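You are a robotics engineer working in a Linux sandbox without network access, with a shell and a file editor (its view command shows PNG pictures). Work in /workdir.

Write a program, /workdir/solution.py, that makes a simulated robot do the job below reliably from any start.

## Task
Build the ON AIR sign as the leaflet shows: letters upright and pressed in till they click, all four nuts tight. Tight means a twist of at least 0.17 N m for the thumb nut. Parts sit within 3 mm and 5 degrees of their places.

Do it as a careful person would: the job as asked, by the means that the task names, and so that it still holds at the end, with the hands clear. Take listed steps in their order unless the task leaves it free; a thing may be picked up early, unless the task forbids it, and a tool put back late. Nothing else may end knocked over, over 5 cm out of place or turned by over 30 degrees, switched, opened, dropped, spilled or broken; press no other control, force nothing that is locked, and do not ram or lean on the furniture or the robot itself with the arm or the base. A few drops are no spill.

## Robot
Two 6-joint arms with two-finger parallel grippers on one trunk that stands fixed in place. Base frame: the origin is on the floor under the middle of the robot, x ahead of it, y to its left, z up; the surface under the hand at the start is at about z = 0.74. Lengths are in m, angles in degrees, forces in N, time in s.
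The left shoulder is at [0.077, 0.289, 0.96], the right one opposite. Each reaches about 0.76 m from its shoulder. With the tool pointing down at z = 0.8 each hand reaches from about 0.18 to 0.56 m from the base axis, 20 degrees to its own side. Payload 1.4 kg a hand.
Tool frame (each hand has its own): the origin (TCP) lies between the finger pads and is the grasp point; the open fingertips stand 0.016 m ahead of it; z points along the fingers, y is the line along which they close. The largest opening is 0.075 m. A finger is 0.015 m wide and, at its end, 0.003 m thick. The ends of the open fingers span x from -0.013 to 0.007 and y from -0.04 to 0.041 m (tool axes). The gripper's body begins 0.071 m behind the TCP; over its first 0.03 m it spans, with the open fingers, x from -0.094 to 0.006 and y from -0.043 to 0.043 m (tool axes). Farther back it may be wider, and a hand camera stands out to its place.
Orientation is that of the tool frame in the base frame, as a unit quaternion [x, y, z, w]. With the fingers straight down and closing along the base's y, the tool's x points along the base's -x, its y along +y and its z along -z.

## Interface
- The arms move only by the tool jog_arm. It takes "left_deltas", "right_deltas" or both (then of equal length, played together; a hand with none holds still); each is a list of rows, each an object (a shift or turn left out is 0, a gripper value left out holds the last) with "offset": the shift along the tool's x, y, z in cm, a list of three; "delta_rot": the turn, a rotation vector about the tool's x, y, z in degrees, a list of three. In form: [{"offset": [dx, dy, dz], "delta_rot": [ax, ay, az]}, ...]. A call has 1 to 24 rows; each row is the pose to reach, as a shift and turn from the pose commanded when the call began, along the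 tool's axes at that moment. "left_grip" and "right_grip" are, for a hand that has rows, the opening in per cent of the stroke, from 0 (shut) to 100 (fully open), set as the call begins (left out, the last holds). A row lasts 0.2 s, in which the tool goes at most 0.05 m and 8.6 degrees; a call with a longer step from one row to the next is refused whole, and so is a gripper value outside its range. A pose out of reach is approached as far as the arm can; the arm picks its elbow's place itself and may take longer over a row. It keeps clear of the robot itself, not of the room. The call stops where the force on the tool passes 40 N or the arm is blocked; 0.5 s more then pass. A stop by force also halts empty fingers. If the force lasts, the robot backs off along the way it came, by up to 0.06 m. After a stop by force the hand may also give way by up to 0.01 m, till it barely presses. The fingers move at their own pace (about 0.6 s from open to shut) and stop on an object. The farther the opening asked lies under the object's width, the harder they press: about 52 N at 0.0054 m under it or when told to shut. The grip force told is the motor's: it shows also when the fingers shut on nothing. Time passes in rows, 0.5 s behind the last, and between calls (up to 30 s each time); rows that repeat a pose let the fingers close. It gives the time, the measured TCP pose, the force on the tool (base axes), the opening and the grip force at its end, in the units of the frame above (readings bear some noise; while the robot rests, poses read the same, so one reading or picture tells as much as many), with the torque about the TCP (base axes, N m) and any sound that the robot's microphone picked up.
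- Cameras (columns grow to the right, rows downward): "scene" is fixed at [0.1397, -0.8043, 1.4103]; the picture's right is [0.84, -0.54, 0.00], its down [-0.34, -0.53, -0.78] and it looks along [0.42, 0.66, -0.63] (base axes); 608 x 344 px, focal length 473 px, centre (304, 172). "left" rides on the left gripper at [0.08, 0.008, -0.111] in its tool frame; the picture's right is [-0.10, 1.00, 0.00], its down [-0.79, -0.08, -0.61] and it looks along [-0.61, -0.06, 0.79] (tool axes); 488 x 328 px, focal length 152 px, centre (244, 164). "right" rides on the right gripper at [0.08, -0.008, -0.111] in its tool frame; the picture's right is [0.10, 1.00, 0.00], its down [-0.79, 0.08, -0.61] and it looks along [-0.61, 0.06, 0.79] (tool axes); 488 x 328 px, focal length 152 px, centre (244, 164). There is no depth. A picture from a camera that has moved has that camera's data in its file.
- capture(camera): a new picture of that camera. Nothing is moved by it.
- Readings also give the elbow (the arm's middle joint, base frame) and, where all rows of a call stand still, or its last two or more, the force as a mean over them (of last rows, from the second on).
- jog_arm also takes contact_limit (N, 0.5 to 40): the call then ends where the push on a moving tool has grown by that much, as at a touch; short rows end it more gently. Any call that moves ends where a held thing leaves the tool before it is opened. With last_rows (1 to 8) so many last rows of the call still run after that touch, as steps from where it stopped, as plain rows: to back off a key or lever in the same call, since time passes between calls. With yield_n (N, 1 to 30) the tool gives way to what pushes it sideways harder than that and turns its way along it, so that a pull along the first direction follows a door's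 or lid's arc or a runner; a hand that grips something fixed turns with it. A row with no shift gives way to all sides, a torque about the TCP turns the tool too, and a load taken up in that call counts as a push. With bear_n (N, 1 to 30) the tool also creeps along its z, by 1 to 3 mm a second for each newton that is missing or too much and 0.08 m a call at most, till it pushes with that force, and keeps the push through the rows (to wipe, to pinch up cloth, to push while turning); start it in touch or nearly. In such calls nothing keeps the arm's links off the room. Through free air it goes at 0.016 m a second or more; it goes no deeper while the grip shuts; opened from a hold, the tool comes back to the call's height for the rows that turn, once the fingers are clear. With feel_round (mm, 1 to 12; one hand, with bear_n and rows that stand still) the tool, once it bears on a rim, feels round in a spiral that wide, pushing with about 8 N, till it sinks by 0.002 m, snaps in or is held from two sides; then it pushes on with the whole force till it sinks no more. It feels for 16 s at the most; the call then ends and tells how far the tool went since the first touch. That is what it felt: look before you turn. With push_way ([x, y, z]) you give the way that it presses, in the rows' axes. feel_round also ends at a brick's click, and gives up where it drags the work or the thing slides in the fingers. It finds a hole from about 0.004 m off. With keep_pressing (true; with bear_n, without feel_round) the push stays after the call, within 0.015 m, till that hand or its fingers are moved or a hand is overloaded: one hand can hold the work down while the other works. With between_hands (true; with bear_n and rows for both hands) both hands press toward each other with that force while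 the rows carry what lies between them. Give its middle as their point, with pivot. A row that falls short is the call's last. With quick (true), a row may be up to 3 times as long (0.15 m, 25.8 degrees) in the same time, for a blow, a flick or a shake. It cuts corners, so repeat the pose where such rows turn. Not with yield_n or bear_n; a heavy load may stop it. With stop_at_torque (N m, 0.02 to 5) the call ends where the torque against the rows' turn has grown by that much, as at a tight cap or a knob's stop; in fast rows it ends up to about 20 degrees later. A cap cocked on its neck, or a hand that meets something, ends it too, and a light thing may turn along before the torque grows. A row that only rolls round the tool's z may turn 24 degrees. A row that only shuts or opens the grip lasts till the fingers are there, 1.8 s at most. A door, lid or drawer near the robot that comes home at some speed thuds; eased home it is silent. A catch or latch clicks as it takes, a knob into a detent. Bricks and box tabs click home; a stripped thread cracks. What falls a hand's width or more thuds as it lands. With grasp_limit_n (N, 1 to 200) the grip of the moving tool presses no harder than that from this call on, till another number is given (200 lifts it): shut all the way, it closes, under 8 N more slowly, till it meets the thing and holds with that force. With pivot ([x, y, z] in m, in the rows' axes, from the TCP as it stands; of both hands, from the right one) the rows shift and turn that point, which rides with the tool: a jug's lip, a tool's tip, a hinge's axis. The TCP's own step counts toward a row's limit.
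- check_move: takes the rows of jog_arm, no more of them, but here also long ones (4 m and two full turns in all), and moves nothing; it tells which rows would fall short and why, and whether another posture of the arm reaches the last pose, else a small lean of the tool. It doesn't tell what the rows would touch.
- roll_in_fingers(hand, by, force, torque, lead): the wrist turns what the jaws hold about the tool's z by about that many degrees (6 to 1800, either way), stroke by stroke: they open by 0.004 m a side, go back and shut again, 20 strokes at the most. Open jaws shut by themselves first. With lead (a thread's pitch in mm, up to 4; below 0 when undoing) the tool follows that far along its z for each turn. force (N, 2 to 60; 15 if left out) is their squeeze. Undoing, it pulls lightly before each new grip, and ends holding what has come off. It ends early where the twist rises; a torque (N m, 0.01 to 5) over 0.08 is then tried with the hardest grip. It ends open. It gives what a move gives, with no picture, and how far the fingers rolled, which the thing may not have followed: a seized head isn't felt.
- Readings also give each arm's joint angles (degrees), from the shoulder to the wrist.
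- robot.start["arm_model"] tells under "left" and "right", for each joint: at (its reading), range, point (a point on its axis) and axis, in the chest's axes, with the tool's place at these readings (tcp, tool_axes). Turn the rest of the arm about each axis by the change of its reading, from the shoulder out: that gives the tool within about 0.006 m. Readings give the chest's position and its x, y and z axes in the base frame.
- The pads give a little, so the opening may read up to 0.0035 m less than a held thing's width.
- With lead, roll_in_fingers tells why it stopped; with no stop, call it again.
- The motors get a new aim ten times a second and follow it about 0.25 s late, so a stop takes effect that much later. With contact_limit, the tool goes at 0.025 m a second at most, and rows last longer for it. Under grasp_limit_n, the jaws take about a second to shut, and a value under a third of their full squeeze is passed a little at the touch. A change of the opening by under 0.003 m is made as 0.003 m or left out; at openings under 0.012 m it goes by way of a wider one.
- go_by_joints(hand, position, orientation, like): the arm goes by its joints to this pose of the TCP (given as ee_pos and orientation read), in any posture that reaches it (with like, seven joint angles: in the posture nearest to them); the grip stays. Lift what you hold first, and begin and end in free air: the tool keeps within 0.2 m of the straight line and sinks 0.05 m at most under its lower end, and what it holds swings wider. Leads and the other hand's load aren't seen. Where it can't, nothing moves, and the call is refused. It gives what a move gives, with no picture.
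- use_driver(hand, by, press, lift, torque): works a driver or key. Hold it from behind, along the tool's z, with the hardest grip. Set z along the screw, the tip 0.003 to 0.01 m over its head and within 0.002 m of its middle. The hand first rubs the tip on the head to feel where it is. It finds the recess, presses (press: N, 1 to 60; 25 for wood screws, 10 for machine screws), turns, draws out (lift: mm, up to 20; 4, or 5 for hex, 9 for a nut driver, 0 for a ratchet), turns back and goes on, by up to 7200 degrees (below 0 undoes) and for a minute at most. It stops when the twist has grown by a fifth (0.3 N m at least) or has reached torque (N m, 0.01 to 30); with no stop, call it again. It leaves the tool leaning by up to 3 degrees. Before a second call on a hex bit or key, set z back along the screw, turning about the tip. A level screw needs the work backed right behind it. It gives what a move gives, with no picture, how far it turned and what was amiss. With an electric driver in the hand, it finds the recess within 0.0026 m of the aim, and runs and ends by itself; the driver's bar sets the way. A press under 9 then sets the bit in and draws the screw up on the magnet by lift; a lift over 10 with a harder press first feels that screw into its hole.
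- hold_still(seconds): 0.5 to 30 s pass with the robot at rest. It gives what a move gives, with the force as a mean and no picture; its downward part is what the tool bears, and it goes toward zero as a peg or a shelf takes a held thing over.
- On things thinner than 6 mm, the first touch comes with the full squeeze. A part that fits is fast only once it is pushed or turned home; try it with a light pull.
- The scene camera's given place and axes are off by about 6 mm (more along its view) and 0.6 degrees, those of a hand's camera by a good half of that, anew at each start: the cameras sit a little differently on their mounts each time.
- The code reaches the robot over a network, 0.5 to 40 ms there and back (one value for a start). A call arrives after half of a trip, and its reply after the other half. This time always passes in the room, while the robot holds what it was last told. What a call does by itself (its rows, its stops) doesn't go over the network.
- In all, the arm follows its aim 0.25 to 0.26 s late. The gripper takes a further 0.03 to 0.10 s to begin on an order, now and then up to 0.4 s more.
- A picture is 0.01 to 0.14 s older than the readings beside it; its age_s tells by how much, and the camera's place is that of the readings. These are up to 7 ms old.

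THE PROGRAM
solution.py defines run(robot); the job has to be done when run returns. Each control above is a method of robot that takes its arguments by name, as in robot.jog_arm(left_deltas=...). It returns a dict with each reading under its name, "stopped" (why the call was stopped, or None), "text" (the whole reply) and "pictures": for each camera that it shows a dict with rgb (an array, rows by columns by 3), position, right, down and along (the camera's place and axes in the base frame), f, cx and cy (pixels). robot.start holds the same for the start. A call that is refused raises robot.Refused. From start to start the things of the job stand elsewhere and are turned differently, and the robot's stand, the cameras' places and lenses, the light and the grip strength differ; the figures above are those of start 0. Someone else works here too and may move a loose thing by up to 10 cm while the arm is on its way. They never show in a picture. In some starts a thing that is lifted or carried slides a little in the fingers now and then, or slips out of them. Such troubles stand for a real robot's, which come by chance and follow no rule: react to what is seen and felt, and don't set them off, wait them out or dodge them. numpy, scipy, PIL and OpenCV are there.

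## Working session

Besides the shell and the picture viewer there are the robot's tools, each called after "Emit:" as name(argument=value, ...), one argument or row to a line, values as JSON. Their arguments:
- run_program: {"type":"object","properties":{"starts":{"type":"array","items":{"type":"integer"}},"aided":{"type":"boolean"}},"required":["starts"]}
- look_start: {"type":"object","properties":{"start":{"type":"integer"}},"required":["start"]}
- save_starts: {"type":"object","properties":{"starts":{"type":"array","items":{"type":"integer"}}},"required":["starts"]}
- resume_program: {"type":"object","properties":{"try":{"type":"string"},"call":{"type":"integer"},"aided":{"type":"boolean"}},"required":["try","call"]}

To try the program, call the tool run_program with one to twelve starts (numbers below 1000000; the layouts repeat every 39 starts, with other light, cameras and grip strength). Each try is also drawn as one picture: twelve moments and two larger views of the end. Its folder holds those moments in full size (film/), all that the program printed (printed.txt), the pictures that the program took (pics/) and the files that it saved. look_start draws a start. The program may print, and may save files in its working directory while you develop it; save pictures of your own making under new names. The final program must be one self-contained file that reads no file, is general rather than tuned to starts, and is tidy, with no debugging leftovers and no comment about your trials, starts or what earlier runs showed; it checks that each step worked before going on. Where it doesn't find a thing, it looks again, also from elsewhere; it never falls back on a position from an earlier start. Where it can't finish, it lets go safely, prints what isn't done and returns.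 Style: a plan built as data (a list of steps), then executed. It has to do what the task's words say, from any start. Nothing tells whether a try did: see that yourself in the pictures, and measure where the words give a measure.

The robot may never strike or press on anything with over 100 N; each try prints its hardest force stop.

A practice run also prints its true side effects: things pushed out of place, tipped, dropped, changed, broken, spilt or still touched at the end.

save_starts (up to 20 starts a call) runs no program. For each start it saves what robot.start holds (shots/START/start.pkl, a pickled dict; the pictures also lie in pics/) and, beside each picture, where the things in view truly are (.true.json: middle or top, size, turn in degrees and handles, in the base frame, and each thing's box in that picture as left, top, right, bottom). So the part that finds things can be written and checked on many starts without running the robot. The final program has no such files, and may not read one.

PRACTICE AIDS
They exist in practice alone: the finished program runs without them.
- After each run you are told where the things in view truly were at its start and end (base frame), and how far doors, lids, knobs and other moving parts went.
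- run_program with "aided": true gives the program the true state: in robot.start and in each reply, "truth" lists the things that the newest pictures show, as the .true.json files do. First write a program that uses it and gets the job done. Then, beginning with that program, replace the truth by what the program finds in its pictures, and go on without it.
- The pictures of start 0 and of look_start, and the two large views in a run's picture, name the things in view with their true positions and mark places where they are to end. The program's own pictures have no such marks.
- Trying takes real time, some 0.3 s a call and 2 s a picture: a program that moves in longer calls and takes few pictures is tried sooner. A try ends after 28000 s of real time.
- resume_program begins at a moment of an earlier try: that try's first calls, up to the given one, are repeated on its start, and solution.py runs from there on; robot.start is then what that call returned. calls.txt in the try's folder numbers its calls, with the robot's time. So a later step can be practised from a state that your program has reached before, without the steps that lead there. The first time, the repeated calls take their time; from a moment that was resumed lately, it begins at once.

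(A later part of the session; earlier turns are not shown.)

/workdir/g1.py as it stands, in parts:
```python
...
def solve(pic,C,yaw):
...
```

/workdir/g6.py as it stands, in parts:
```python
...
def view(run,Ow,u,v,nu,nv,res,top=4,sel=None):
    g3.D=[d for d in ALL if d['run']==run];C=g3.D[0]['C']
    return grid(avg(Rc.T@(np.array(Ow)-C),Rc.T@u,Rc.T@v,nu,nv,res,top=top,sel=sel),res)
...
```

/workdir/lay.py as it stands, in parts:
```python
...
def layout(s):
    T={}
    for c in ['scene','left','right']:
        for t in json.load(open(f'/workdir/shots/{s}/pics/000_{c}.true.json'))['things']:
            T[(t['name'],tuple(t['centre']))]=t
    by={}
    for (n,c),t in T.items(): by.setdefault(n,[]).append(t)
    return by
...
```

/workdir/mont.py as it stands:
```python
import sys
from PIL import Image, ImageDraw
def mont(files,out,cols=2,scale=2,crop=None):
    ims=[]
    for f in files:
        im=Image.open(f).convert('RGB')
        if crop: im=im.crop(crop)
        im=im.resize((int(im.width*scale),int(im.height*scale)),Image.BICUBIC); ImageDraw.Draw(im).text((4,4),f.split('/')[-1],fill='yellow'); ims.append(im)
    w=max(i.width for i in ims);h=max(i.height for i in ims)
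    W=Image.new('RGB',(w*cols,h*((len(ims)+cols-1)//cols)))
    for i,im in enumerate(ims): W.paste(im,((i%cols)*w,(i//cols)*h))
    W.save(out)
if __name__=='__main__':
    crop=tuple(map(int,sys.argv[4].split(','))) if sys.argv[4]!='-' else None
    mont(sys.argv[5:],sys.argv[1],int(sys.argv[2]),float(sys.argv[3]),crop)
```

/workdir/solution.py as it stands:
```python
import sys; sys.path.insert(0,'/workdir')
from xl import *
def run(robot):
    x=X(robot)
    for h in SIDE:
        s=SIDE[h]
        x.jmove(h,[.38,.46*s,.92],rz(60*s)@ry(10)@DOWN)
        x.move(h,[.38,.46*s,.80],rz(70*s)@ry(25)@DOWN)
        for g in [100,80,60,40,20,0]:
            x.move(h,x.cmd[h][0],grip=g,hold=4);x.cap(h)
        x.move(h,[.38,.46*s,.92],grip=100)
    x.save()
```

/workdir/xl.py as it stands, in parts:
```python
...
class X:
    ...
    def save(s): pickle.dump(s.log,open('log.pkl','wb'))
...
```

View /workdir/v/a.png

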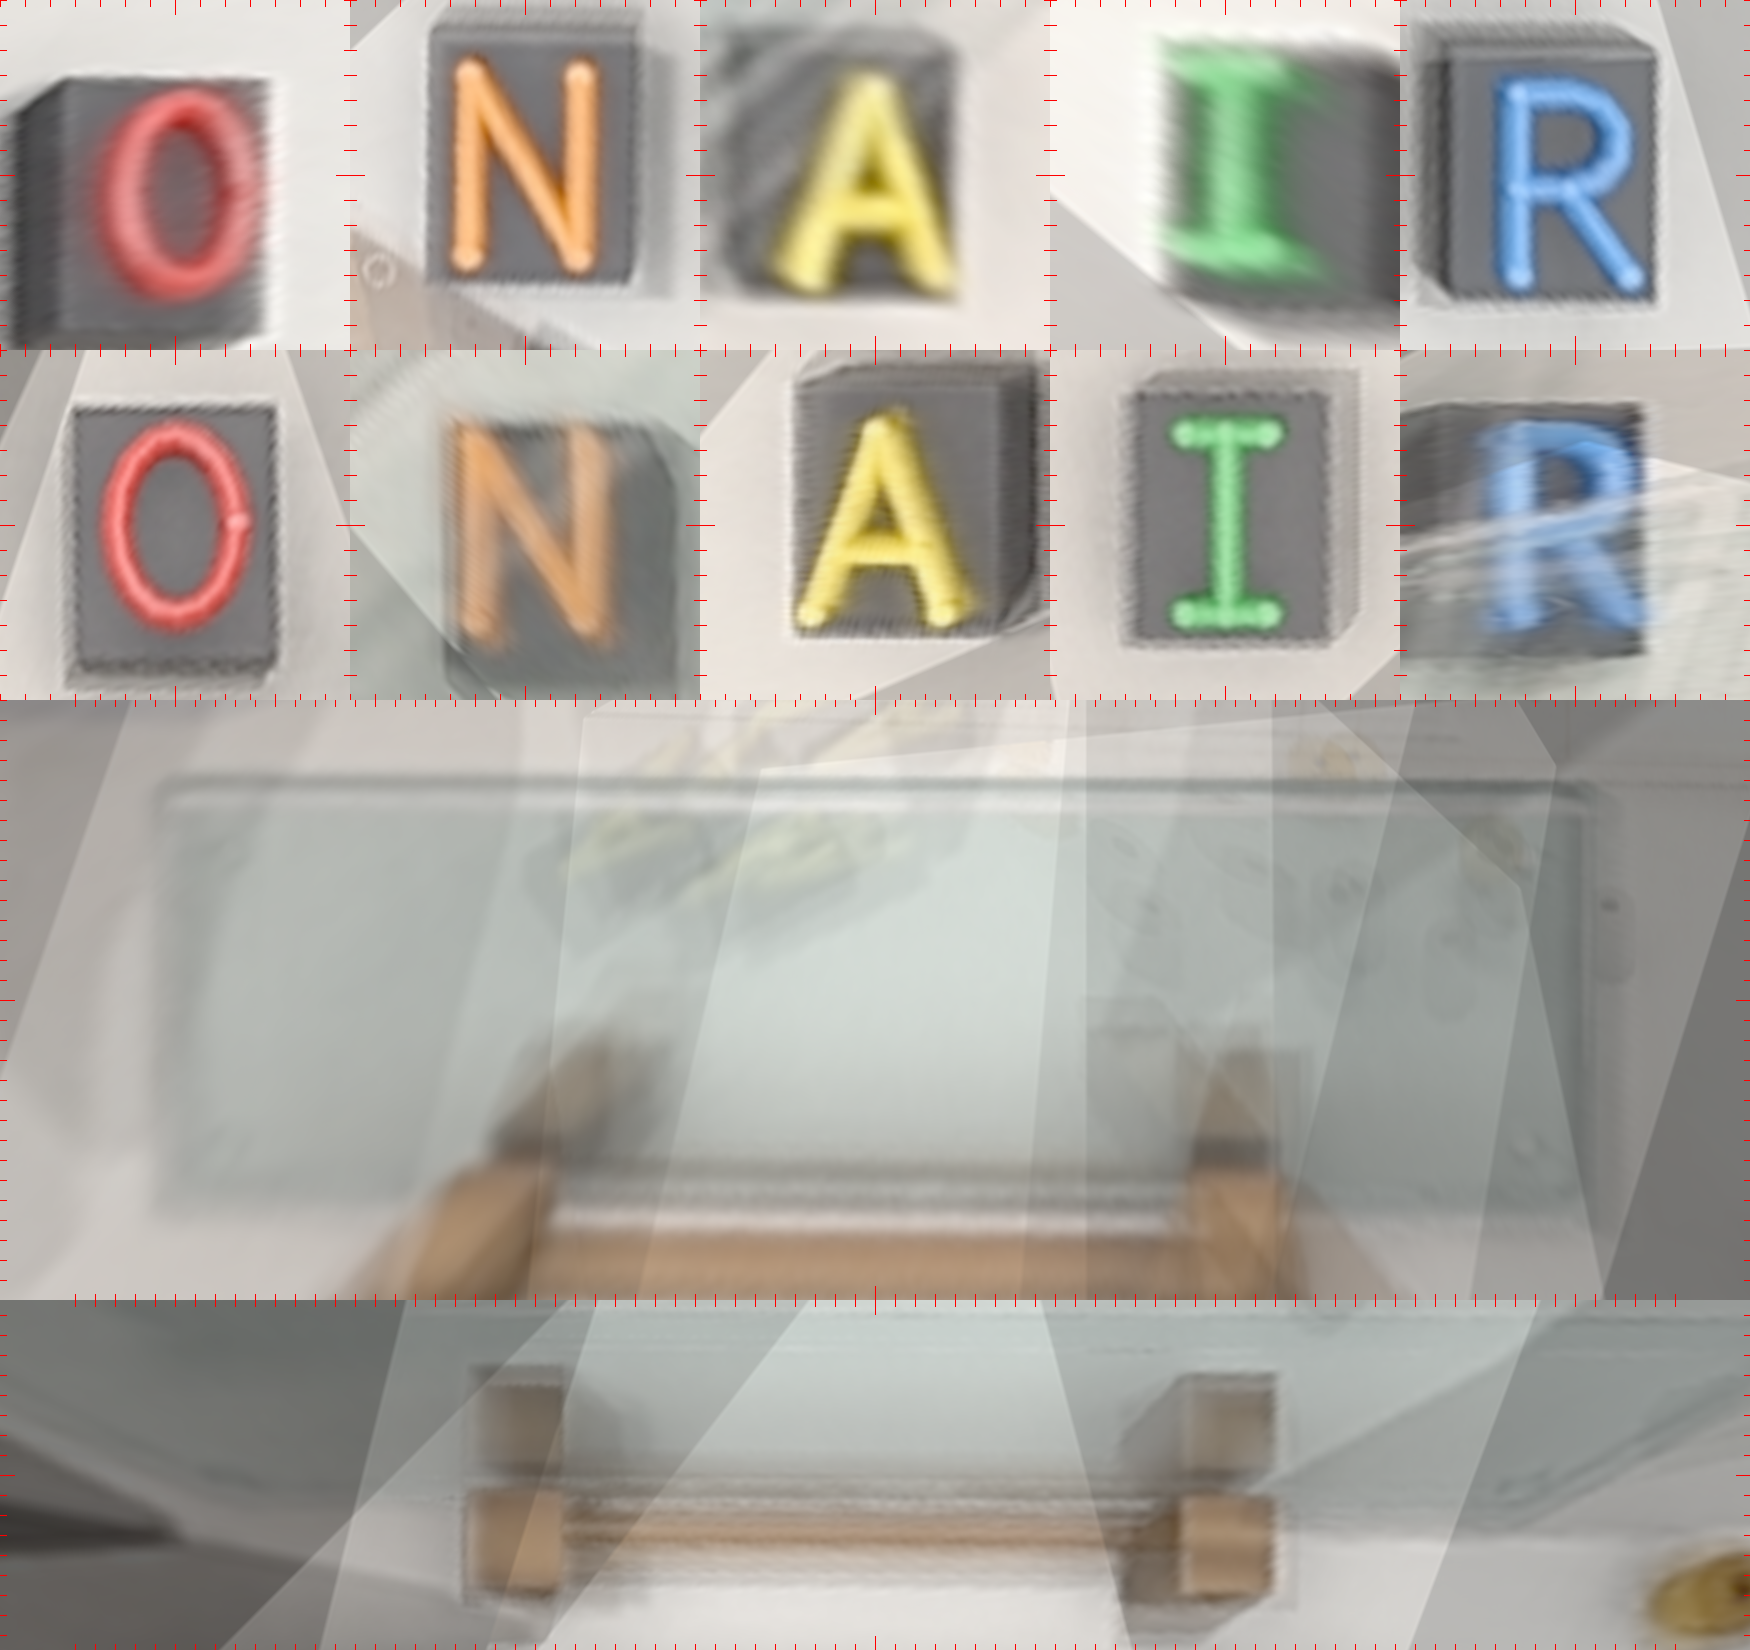

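```bash
cd /workdir
cat > src/a_geometry.py <<'E'
"""Builds the ON AIR sign: five letter tiles, four sleeves, the clear cover, four thumb nuts.

The hand cameras first calibrate both arms on the sign case and find the parts. Each part is then
picked, measured in the fingers, set on its place by sight and feel, and checked.
Poses are 4 x 4 matrices in the base frame; lengths are in metres and angles in degrees.
"""
import itertools
from dataclasses import dataclass, field

import cv2
import numpy as np
from scipy import ndimage
from scipy.spatial.transform import Rotation

# ---------------------------------------------------------------------------------------------
# Poses
# ---------------------------------------------------------------------------------------------

X, Y, Z = 0, 1, 2


def turn(axis, degrees):
    """The pose (or poses) turned about one of the axes."""
    angle = np.radians(degrees)
    pose = np.zeros(np.shape(angle) + (4, 4))
    i, j = (axis + 1) % 3, (axis + 2) % 3
    pose[..., axis, axis] = pose[..., 3, 3] = 1.0
    pose[..., i, i] = pose[..., j, j] = np.cos(angle)
    pose[..., j, i], pose[..., i, j] = np.sin(angle), -np.sin(angle)
    return pose


def shift(x=0.0, y=0.0, z=0.0):
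    pose = np.eye(4)
    pose[:3, 3] = x, y, z
    return pose


def frame(rotation, position):
    pose = shift(*position)
    pose[:3, :3] = rotation
    return pose


def small_motion(step):
    """The pose for three shifts followed by a rotation vector in degrees."""
    return frame(Rotation.from_rotvec(step[3:], degrees=True).as_matrix(), step[:3])


def as_step(pose):
    """The inverse of small_motion, for one pose or several."""
    rotation = Rotation.from_matrix(pose[..., :3, :3]).as_rotvec(degrees=True)
    return np.concatenate([pose[..., :3, 3], rotation], axis=-1)


def inverse(pose):
    return np.linalg.inv(pose)


def carry(pose, points):
    """Points given in the frame of a pose (or of several), in the outer frame."""
    return np.asarray(points) @ np.swapaxes(pose[..., :3, :3], -1, -2) + (
        pose[..., None, :3, 3] if pose.ndim > 2 else pose[:3, 3])


def place_of(pose):
    return pose[..., :3, 3]


def yaw_of(pose):
    return np.degrees(np.arctan2(pose[1, 0], pose[0, 0]))


def lean_of(pose):
    """How far the z axis of a pose leans from the vertical."""
    return np.degrees(np.arccos(np.clip(pose[2, 2], -1, 1)))


def wrapped(degrees, period=360.0):
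    return (degrees + period / 2) % period - period / 2


def norm(vectors):
    return np.linalg.norm(vectors, axis=-1)


def flat_gap(a, b):
    """The distance between two poses, seen from above."""
    return norm(a[:2, 3] - b[:2, 3])


def between(a, b, count):
    """Poses in even steps from a (left out) to b."""
    step = as_step(inverse(a) @ b)
    return np.array([a @ small_motion(step * (i + 1) / count) for i in range(count)])


def box_corners(low, high):
    return np.array(list(itertools.product(*zip(low, high))), float)


def circle(radius, z, count=24):
    angle = np.linspace(0, 2 * np.pi, count, endpoint=False)
    return np.c_[radius * np.cos(angle), radius * np.sin(angle), np.full(count, z)]


def along(line, spacing):
    """Points about `spacing` apart on a polyline, and the line's direction at each."""
    points, directions = [], []
    for a, b in zip(line[:-1], line[1:]):
        count = max(1, round(norm(b - a) / spacing))
        points.append(a + np.outer((np.arange(count) + 0.5) / count, b - a))
        directions.append(np.tile((b - a) / norm(b - a), (count, 1)))
    return np.vstack(points), np.vstack(directions)


# ---------------------------------------------------------------------------------------------
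# The kit. Each part's origin is under its middle; x runs along the words, y up the letters.
# ---------------------------------------------------------------------------------------------

TABLE = 0.74
CASE = box_corners((-0.180, -0.054, 0), (0.180, 0.054, 0.018))
CASE_TOP = 0.018
POCKET_FLOOR = 0.014
POCKETS = {"O": -0.116, "N": -0.064, "A": 0.012, "I": 0.064, "R": 0.116}
PADS = np.array([(x, y, 0.0143) for x in (-0.00836, 0.00836) for y in (-0.0132, 0.0132)])
PAD_WIDTH = 0.008
STUDS = [(x, y) for x in (-0.162, 0.162) for y in (0.036, -0.036)]
STUD_TOP = 0.057
STUD_RADIUS = 0.003

TILE_HEIGHT = 0.014
TILE = box_corners((-0.021, -0.026, 0), (0.021, 0.026, TILE_HEIGHT))
TUBE_HEIGHT = 0.016
TUBE_WIDTH = 0.0052
STROKES_MM = {
    "O": [[(12 * np.cos(a), 18 * np.sin(a)) for a in np.linspace(0, 2 * np.pi, 25)]],
    "N": [[(-11, -18), (-11, 18), (11, -18), (11, 18)]],
    "A": [[(-13, -18), (0, 18), (13, -18)], [(-8.5, -6), (8.5, -6)]],
    "I": [[(0, -18), (0, 18)], [(-8, 18), (8, 18)], [(-8, -18), (8, -18)]],
    "R": [[(-11, -18), (-11, 18), (2, 18), (8, 15.5), (11, 9), (8, 2), (2, -1), (-11, -1)],
          [(-1, -1), (11, -18)]],
}
STROKES = {letter: [np.c_[np.array(line) / 1000, np.full(len(line), TUBE_HEIGHT)] for line in lines]
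           for letter, lines in STROKES_MM.items()}
SAME_UPSIDE_DOWN = "ONI"
LETTER_COLOURS = {"O": (1.0, 0.25, 0.22), "N": (1.0, 0.52, 0.20), "A": (1.0, 0.90, 0.25),
                  "I": (0.32, 1.0, 0.42), "R": (0.30, 0.60, 1.0)}


@dataclass(frozen=True)
class Ring:
    """A round part with a bore; below `waist` it narrows to a collar."""
    radius: float
    height: float
    bore: float
    waist: float = 0.0


RINGS = {"sleeve": Ring(0.009, 0.020, 0.0035), "nut": Ring(0.0123, 0.015, 0.003, 0.004)}

COVER_HALF = np.array([0.180, 0.054])
COVER_THICKNESS = 0.005
COVER_FOOT = 0.008
COVER_SEAT = CASE_TOP + RINGS["sleeve"].height
NUT_SEAT = COVER_SEAT + COVER_THICKNESS
STAND = box_corners((-0.102, -0.028, 0), (0.102, 0.028, 0.024))

# ---------------------------------------------------------------------------------------------
# The arms as built. Joints: base, shoulder, elbow, wrist pitch, wrist yaw, wrist roll.
# ---------------------------------------------------------------------------------------------

SIDES = {"left": 1.0, "right": -1.0}
UPPER_ARM, FOREARM, WRIST, HAND = (0, 0, 0.264), (0.245, 0, 0.06), (0, 0, -0.074), (-0.044, 0, -0.1663)
JOINT_LOW = np.array([-100.0, -88, 19, -88, 2, -118])
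JOINT_HIGH = np.array([100.0, 118, 175, 88, 178, 118])
DOWN = turn(Y, 180)
FINGERTIP = 0.016
STROKE = 0.075
CAMERA_FOCUS_CENTRE = 0.5


def foot_of(side):
    return np.array([0.06, 0.3 * side, 0.96])


def forward(side, joints):
    """The tool pose, and the places of shoulder, elbow, wrist pitch and wrist yaw."""
    q = np.moveaxis(np.asarray(joints, float), -1, 0)
    shoulder = shift(*foot_of(side)) @ turn(Z, -side * q[0]) @ shift(0.02)
    elbow = shoulder @ turn(Y, q[1]) @ shift(*UPPER_ARM)
    pitch = elbow @ turn(Y, q[2] - 90) @ shift(*FOREARM)
    yaw = pitch @ turn(Y, q[3] - 90) @ shift(*WRIST)
    tool = yaw @ turn(X, side * (q[4] - 90)) @ turn(Z, side * q[5]) @ shift(*HAND) @ DOWN
    return tool, np.stack([place_of(link) for link in (shoulder, elbow, pitch, yaw)], axis=-2)


def backward(side, tool):
    """The joint angles for a tool pose (or several); NaN where it is out of reach."""
    wrist = tool @ DOWN @ inverse(shift(*HAND))
    x, y, z = np.moveaxis(place_of(wrist) - foot_of(side), -1, 0)
    heading = np.degrees(np.arctan2(y, x))
    local = turn(Z, -heading) @ wrist
    yaw = np.arcsin(np.clip(-local[..., 1, 2], -1, 1))
    pitch = np.arctan2(local[..., 0, 2], local[..., 2, 2])
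    roll = np.arctan2(local[..., 1, 0], local[..., 1, 1])
    out, up = np.hypot(x, y) - 0.02 - WRIST[2] * np.sin(pitch), z - WRIST[2] * np.cos(pitch)
    upper, fore = norm(UPPER_ARM), norm(FOREARM)
    cosine = (out ** 2 + up ** 2 - upper ** 2 - fore ** 2) / (2 * upper * fore)
    bend = np.arccos(np.where(np.abs(cosine) < 1, cosine, np.nan))
    shoulder = np.degrees(np.arctan2(out, up) - np.arctan2(fore * np.sin(bend), upper + fore * cosine))
    elbow = np.degrees(bend + np.arctan2(FOREARM[2], FOREARM[0]))
    return np.stack([-side * heading, shoulder, elbow, np.degrees(pitch) - shoulder - elbow + 180,
                     90 + side * np.degrees(yaw), side * np.degrees(roll)], axis=-1)


def joint_room(joints):
    """Degrees left to the nearest joint limit; negative where a pose cannot be reached."""
    room = np.minimum(joints - JOINT_LOW, JOINT_HIGH - joints).min(axis=-1)
    return np.nan_to_num(room, nan=-99.0)


def gravity_load(side, joints):
    """The torque of the arm's own weight on each joint, roughly."""
    tool, links = forward(side, joints)
    shoulder, elbow, pitch, yaw = np.moveaxis(links, -2, 0)
    middles = [(shoulder + elbow) / 2, (elbow + pitch) / 2, (pitch + yaw) / 2, yaw + 0.06 * tool[..., :3, 2]]
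    weights = [11.8, 9.8, 3.9, 8.8]
    heading = turn(Z, -side * np.asarray(joints)[..., 0])
    outward, across = heading[..., :3, 0], heading[..., :3, 1]
    load = np.zeros(np.shape(joints))
    for joint, pivot in enumerate((shoulder, elbow, pitch)):
        lever = sum(w * (middle - pivot) for w, middle in zip(weights[joint:], middles[joint:]))
        load[..., joint + 1] = (lever * outward).sum(-1)
    yaw_axis = np.cross(across, (pitch - yaw) / norm(WRIST))
    load[..., 4] = side * (np.cross(middles[3] - yaw, (0, 0, -weights[3])) * yaw_axis).sum(-1)
    return load


def camera_mount(side):
    """Where the hand camera is meant to sit in the tool frame."""
    right, down, ahead = (-0.0973 * side, 0.9953, 0), (-0.787, -0.0768 * side, -0.6122), (-0.6094, -0.0598 * side, 0.7906)
    return frame(Rotation.from_matrix(np.array([right, down, ahead]).T).as_matrix(), (0.0803, 0.0079 * side, -0.1106))


# A finger's outline in the tool frame, with y counted outward from its gripping face.
FINGER_FRONT = np.array([(4.5, 4.4, 4), (4.5, 7.4, -7), (4.5, 10.2, -15), (4.5, 15.6, -27), (4.5, 21.8, -42)]) / 1000
FINGER_BACK = np.array([(-8.5, 0, 16), (-14, 0, 10), (-21, 0, 2), (-31, 0, -10), (-42, 0, -21.5)]) / 1000
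FINGER = np.array([(-8, 0, 17), (5, 0, 17), (-8, 3, 17), (5, 3, 17), (6, 22, -43), (6, 26, -71), (6, 0, -71),
                   (-94, 0, -71), (-94, 26, -71)]) / 1000
GRIPPER_BODY = box_corners((-0.094, -0.043, -0.101), (0.007, 0.043, -0.060))


def on_finger(points, sign, opening):
    """Points of a finger's outline in the tool frame, for the finger on one side."""
    return (points + (0, opening / 2, 0)) * (1, sign, 1)
E
cat > src/b_vision.py <<'E'


# ---------------------------------------------------------------------------------------------
# Pictures, and fitting the outline of a known thing to them
# ---------------------------------------------------------------------------------------------

class View:
    """A hand camera's picture, white-balanced on the table, and the pose it was taken from."""

    def __init__(self, picture, camera, tool, opening):
        self.camera, self.tool, self.opening = camera, tool, opening
        self.focus = picture["f"]
        self.centre = np.array([picture["cx"], picture["cy"]]) - 0.5
        raw = np.asarray(picture["rgb"], np.float32)
        self.height, self.width = raw.shape[:2]
        self.gripper = np.zeros(raw.shape[:2], np.uint8)
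        for shape in [on_finger(FINGER, sign, opening) for sign in (-1, 1)] + [GRIPPER_BODY]:
            self.blot(self.gripper, carry(tool, shape))
        self.rgb = raw / self.table_colour(raw)
        self.grey = self.rgb.mean(axis=2)

    def table_colour(self, raw):
        grid = np.mgrid[0.2:0.72:0.01, -0.6:0.6:0.01, TABLE:TABLE + 0.001].reshape(3, -1).T
        pixels = self.project(grid)
        pixels = pixels[self.sees(pixels, self.gripper)]
        colours = self.sample(raw, pixels) if len(pixels) > 30 else raw[::4, ::4].reshape(-1, 3)
        low, high = np.percentile(colours.min(axis=1), (60, 90))
        bright = (colours.min(axis=1) >= low) & (colours.min(axis=1) <= high)
        return np.maximum(np.median(colours[bright], axis=0), 40).astype(np.float32)

    def project(self, points):
        local = (np.asarray(points) - place_of(self.camera)) @ self.camera[:3, :3]
        depth = local[..., 2:]
        pixels = np.clip(local[..., :2] / np.maximum(depth, 1e-4) * self.focus, -1e4, 1e4) + self.centre
        return np.where(depth > 0.01, pixels, -1e4)

    def on_plane(self, pixel, z):
        ray = self.camera[:3, :3] @ np.append((pixel - self.centre) / self.focus, 1)
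        return place_of(self.camera) + ray * (z - self.camera[2, 3]) / ray[2]

    def sees(self, pixels, hidden, border=2):
        column, row = np.moveaxis(np.rint(pixels).astype(int), -1, 0)
        inside = (column >= border) & (column < self.width - border) & (row >= border) & (row < self.height - border)
        return inside & (hidden[row.clip(0, self.height - 1), column.clip(0, self.width - 1)] == 0)

    def sharpness(self, point):
        """Pixels per millimetre on a level surface at a point, in the worse direction."""
        pixels = self.project(point + np.array([(0, 0, 0), (1e-3, 0, 0), (0, 1e-3, 0)]))
        return np.linalg.svd(pixels[1:] - pixels[0], compute_uv=False)[1]

    def blot(self, mask, corners, border=2):
        """Marks a convex thing in a mask."""
        pixels = self.project(corners)
        if pixels.min() > -5e3:
            hull = cv2.convexHull(np.rint(pixels).astype(np.int32))
            cv2.fillConvexPoly(mask, hull, 1)
            cv2.polylines(mask, [hull], True, 1, 2 * border + 1)

    def hiding(self, shapes):
        """The mask of what the gripper and these convex things hide."""
        mask = self.gripper.copy()
        for corners in shapes:
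            self.blot(mask, corners)
        return mask

    @staticmethod
    def sample(image, pixels):
        flat = pixels.reshape(-1, 2).astype(np.float32)
        rows = np.resize(flat, (len(flat) // 1024 + 1, 1024, 2))
        values = cv2.remap(image, rows, None, cv2.INTER_CUBIC, borderMode=cv2.BORDER_REPLICATE)
        return values.reshape((-1,) + image.shape[2:])[:len(flat)].reshape(pixels.shape[:-1] + image.shape[2:])

    def colour(self, rgb):
        """How strongly each pixel shows a colour; greys give zero."""
        direction = np.array(rgb, np.float32) - np.mean(rgb, dtype=np.float32)
        return self.rgb @ (direction / (direction @ direction))

    def tint(self):
        """The blue-green cast that the cover gives to what lies behind it."""
        return (self.rgb[..., 1] - self.rgb[..., 0]) / (self.rgb[..., 1] + self.rgb[..., 0] + 0.2) * 10


@dataclass
class Marks:
    """Points on lines of a thing, in its own frame. A line of no width is an edge that is bright on
    the right of its direction; one with a width is a bright stripe."""
    points: np.ndarray
    directions: np.ndarray
    image: np.ndarray
    hidden: np.ndarray
    width: float = 0.0
    contrast: float = 0.15
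    noise: float = 0.5


def outline(view, pose, corners, image, hidden, spacing, **options):
    """Marks round the silhouette of a convex thing that is brighter than what lies behind it."""
    order = cv2.convexHull(view.project(carry(pose, corners)).astype(np.float32), returnPoints=False).ravel()
    return Marks(*along(corners[np.append(order, order[0])], spacing), image, hidden, **options)


def letter_marks(view, letter, hidden, offset=(0, 0, 0)):
    """Marks along a letter's tubes, clear of where they meet."""
    lines = [along(line, 0.003) for line in STROKES[letter]]
    points, directions = (np.vstack(part) for part in zip(*lines))
    offsets = points[None] - points[:, None]
    across = norm(np.cross(offsets, directions[:, None]))
    alone = ~((norm(offsets) < 1.4 * TUBE_WIDTH) & (across > 0.5 * TUBE_WIDTH)).any(axis=1)
    return Marks(points[alone] + offset, directions[alone], view.colour(LETTER_COLOURS[letter]), hidden,
                 width=TUBE_WIDTH)


def measure(view, pose, marks, reach):
    """Looks across each mark for its line. Returns the marks' points that are in view, their normals
    in the picture, where along the normal the line lies, and whether one was there."""
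    points = carry(pose, marks.points)
    directions = marks.directions @ pose[:3, :3].T
    pixels = view.project(points)
    tangents = view.project(points + 1e-3 * directions) - pixels
    tangents /= norm(tangents)[:, None] + 1e-9
    normals = tangents[:, ::-1] * (-1, 1)
    sideways = np.cross(directions, pose[:3, 2]) * marks.width / 2
    half = np.abs(((view.project(points + sideways) - pixels) * normals).sum(axis=1))
    keep = np.ones(len(points), bool)
    for sign in (-1, 0, 1):
        keep &= view.sees(pixels + sign * normals * (half + 1)[:, None], marks.hidden)
    pixels, tangents, normals, half = pixels[keep], tangents[keep], normals[keep], half[keep]
    steps = np.arange(-2 * reach - 1, 2 * reach + 2) / 2

    def slope(offset):
        distances = (steps + offset[:, None])[..., None, None] * normals[:, None, None]
        strip = pixels[:, None, None] + distances + np.array([-0.7, 0, 0.7])[:, None] * tangents[:, None, None]
        return sum(weight * view.sample(marks.image, strip + gap * normals[:, None, None]).mean(axis=2)
                   for gap, weight in ((-1.3, -0.5), (-0.6, -0.5), (0.6, 0.5), (1.3, 0.5)))

    if not keep.any():
        return marks.points[keep], normals, np.zeros(0), np.zeros(0, bool)
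    half = np.maximum(half, 0.9) if marks.width else half
    response = (slope(-half) - slope(half)) / 2 if marks.width else slope(half)
    best = (response * np.exp(-0.5 * (steps / (1.2 * reach)) ** 2))[:, 1:-1].argmax(axis=1) + 1
    rows = np.arange(len(best))
    for _ in range(2):
        best = (best + np.argmax([response[rows, best + k] for k in (-1, 0, 1)], axis=0) - 1).clip(1, len(steps) - 2)
    before, peak, after = (response[rows, best + k] for k in (-1, 0, 1))
    offset = steps[best] + 0.25 * (after - before) / np.maximum(2 * peak - before - after, 1e-6)
    found = (peak > marks.contrast) & (peak >= before) & (peak >= after)
    return marks.points[keep], normals, (pixels * normals).sum(axis=1) + np.where(found, offset, 0), found


@dataclass
class Fit:
    """A fitted pose, what the picture tells of it (in its own axes), and per group of marks how many
    were in view and how many of those agree."""
    pose: np.ndarray
    information: np.ndarray
    seen: np.ndarray
    agreed: np.ndarray

    def share(self, groups=slice(None)):
        return self.agreed[groups].sum() / max(self.seen[groups].sum(), 1)


def spread(shift_sigma, turn_sigma):
    """The covariance of a pose from standard deviations along and about its axes."""
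    return np.diag(np.r_[np.broadcast_to(shift_sigma, 3), np.broadcast_to(turn_sigma, 3)] ** 2.0)


def fit_pose(view, marks_at, start, covariance, reaches=(4, 2, 1.5)):
    """Moves a thing from its expected pose until its marks lie on the lines in the picture."""
    pose, prior = start, inverse(covariance)
    probes = np.array([1e-5] * 3 + [1e-2] * 3)
    for reach in reaches:
        groups = marks_at(pose, reach)
        measured = [measure(view, pose, marks, reach) for marks in groups]
        points, normals, targets, found = (np.concatenate(part) for part in zip(*measured))
        group = np.repeat(np.arange(len(groups)), [len(part[0]) for part in measured])
        noise = np.array([marks.noise for marks in groups])[group]

        def errors(at):
            return targets - (view.project(carry(at, points)) * normals).sum(axis=1)

        for scale in (reach, reach / 2, reach / 4, reach / 4):
            error = errors(pose)
            slopes = np.array([error - errors(pose @ small_motion(step)) for step in np.diag(probes)]).T / probes
            weights = found / noise ** 2 / (1 + (error / max(scale, 0.4)) ** 2) ** 2
            information = slopes.T @ (slopes * weights[:, None])
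            pull = slopes.T @ (weights * error) - prior @ as_step(inverse(start) @ pose)
            pose = pose @ small_motion(np.linalg.solve(information + prior, pull))
    agreed = found & (np.abs(errors(pose)) < 0.8)
    return Fit(pose, information, np.bincount(group, minlength=len(groups)),
               np.bincount(group[agreed], minlength=len(groups)))


def fit_fingers(view):
    """Where the fingers truly are, as seen by their own camera."""
    nothing = np.zeros_like(view.gripper)
    marks = []
    for sign in (-1, 1):
        for line, way in ((FINGER_FRONT, -sign), (FINGER_BACK, sign)):
            marks.append(Marks(*along(on_finger(line, sign, view.opening)[::way], 0.003), view.grey, nothing))
    return fit_pose(view, lambda pose, reach: marks, view.tool, spread(0.003, 0.4), (8, 4, 2, 1.5))


def fit_tile(view, letter, start, covariance, reaches=(4, 2, 1.5), body=True):
    """The first group of marks is the letter, the second the dark body against the table."""
    tubes, darkness = letter_marks(view, letter, view.gripper), -view.grey

    def marks_at(pose, reach):
        hidden = view.hiding([carry(pose, np.vstack(STROKES[letter]))])
        return [tubes] + [outline(view, pose, TILE, darkness, hidden, 0.004, contrast=0.2)] * body

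    return fit_pose(view, marks_at, start, covariance, reaches)


def ring_shape(kind):
    ring = RINGS[kind]
    return np.vstack([circle(ring.radius, ring.waist), circle(ring.radius, ring.height)])


BRASS = (1.0, 0.65, 0.15)


def fit_ring(view, kind, start, covariance, reaches=(4, 2, 1.5)):
    """The first group of marks is the dark bore; a nut adds its brass outline."""
    ring = RINGS[kind]
    darkness, brass = -np.log(view.rgb.max(axis=2).clip(0) + 0.25), view.colour(BRASS)
    nothing = np.zeros_like(view.gripper)

    def marks_at(pose, reach):
        marks = [outline(view, pose, circle(ring.bore, ring.height, 12), darkness, nothing, 0.01, noise=0.35)]
        if kind == "nut":
            marks.append(outline(view, pose, ring_shape(kind), brass, view.gripper, 0.004, contrast=0.08))
        return marks

    return fit_pose(view, marks_at, start, covariance, reaches)


def fit_case(view, start, covariance, letters, others, reaches):
    """The first group of marks is the case's outline. One for each pocket follows: its gold pads, or
    its tile if it is among `letters`. `others` are the corners of things that may hide them."""
    darkness, gold, hidden = -view.grey, view.rgb[..., 0].copy(), view.hiding(others)
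    crossing = np.repeat(np.eye(3)[:2], len(PADS), axis=0)
    tubes = {letter: letter_marks(view, letter, hidden, (POCKETS[letter], 0, POCKET_FLOOR)) for letter in letters}

    def marks_at(pose, reach):
        tiles = [carry(pose @ shift(POCKETS[letter], 0, POCKET_FLOOR), TILE) for letter in letters]
        behind = view.hiding(others + tiles)
        marks = [outline(view, pose, CASE, darkness, behind, 0.008, contrast=0.2, noise=0.7)]
        for letter, x in POCKETS.items() if reach <= 4 else ():
            pads = Marks(np.tile(PADS + (x, 0, 0), (2, 1)), crossing, gold, behind, PAD_WIDTH, noise=0.15)
            marks.append(tubes.get(letter, pads))
        return marks

    return fit_pose(view, marks_at, start, covariance, reaches)
E
cat > build.py <<'E'
import glob,sys
src=''.join(open(f).read() for f in sorted(glob.glob('/workdir/src/*.py')))
open('/workdir/core.py','w').write(src)
if len(sys.argv)>1:
    open('/workdir/solution.py','w').write(src+(''.join('\n\n'+open(f).read() for f in sys.argv[1:]) if sys.argv[1]!='final' else ''))
E
cat > dbg.py <<'E'
import numpy as np, cv2, pickle
from PIL import Image
np.set_printoptions(precision=2,suppress=True,linewidth=200)
def overlay(core,view,pose,groups,reach=1.5,scale=4,crop=None,gamma=.7):
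    im=cv2.resize((np.clip(view.rgb*.8,0,1)**gamma*255).astype(np.uint8),None,fx=scale,fy=scale,interpolation=cv2.INTER_CUBIC)
    allp=[]
    for m in groups:
        P,n,t,f=core.measure(view,pose,m,reach)
        if not len(P): continue
        u=view.project(core.carry(pose,P));e=t-(u*n).sum(1);allp.append(u)
        for a,b,ee,ff in zip(u,n,e,f):
            c=(0,255,0) if ff and abs(ee)<.8 else (255,0,0) if ff else (255,0,255)
            p=(a+.5)*scale-.5;cv2.circle(im,tuple(np.rint(p).astype(int)),1,c,-1)
    if crop and allp:
        c=(np.vstack(allp).min(0)+np.vstack(allp).max(0))/2*scale;im=cv2.getRectSubPix(im,crop,tuple(np.rint(c)))
    return im
def sheet(ims,cols,out='/workdir/v/a.png'):
    h=max(i.shape[0] for i in ims);w=max(i.shape[1] for i in ims);W=np.zeros((h*((len(ims)+cols-1)//cols),w*cols,3),np.uint8)
    for k,i in enumerate(ims): W[k//cols*h:k//cols*h+i.shape[0],k%cols*w:k%cols*w+i.shape[1]]=i
    Image.fromarray(W).save(out)
def spy(core):
    f=core.fit_pose;last={}
    def g(view,marks_at,start,cov,reaches=(4,2,1.5)):
        r=f(view,marks_at,start,cov,reaches);last.update(view=view,fit=r,groups=marks_at(r.pose,reaches[-1]));return r
    core.fit_pose=g
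    return lambda **k: overlay(core,last['view'],last['fit'].pose,last['groups'],**k)
def campose(core,p): return core.frame(np.array([p['right'],p['down'],p['along']]).T,p['position'])
E
cat > t1.py <<'E'
import core;from core import *;from dbg import *
show=spy(core)
out={h:[] for h in SIDES};ims=[]
for s in range(40):
    st=pickle.load(open(f'shots/{s}/start.pkl','rb'))
    for h in SIDES:
        p=st['pictures'][h];cam=campose(core,p);v=View(p,cam,cam@inverse(camera_mount(SIDES[h])),st[h+'_gripper_width'])
        f=fit_fingers(v)
        if f.agreed.min()>=8: out[h].append(as_step(inverse(v.tool)@f.pose)*[1e3,1e3,1e3,1,1,1])
        if s<3: ims.append(show(crop=(600,400)));print(f.seen,f.agreed)
for h in SIDES: print(h,len(out[h]),np.mean(out[h],0),np.std(out[h],0))
sheet(ims,3)
E
python3 build.py; python3 t1.py
```

```text
[16 17 16 17] [ 4  6 16 11]
[16 17 16 17] [16  8  4  9]
[16 17 16 17] [16 15 16 10]
[16 17 16 17] [16 12 14 14]
[16 17 16 17] [12  9 12 11]
[16 17 16 17] [16 13 15 13]
left 28 [ 1.66 -0.3  -4.44 -0.02  0.03  0.03] [3.27 2.02 2.87 0.14 0.07 0.08]
right 30 [ 1.29 -0.05 -5.25  0.03  0.07 -0.02] [2.36 1.96 3.11 0.14 0.06 0.08]
```

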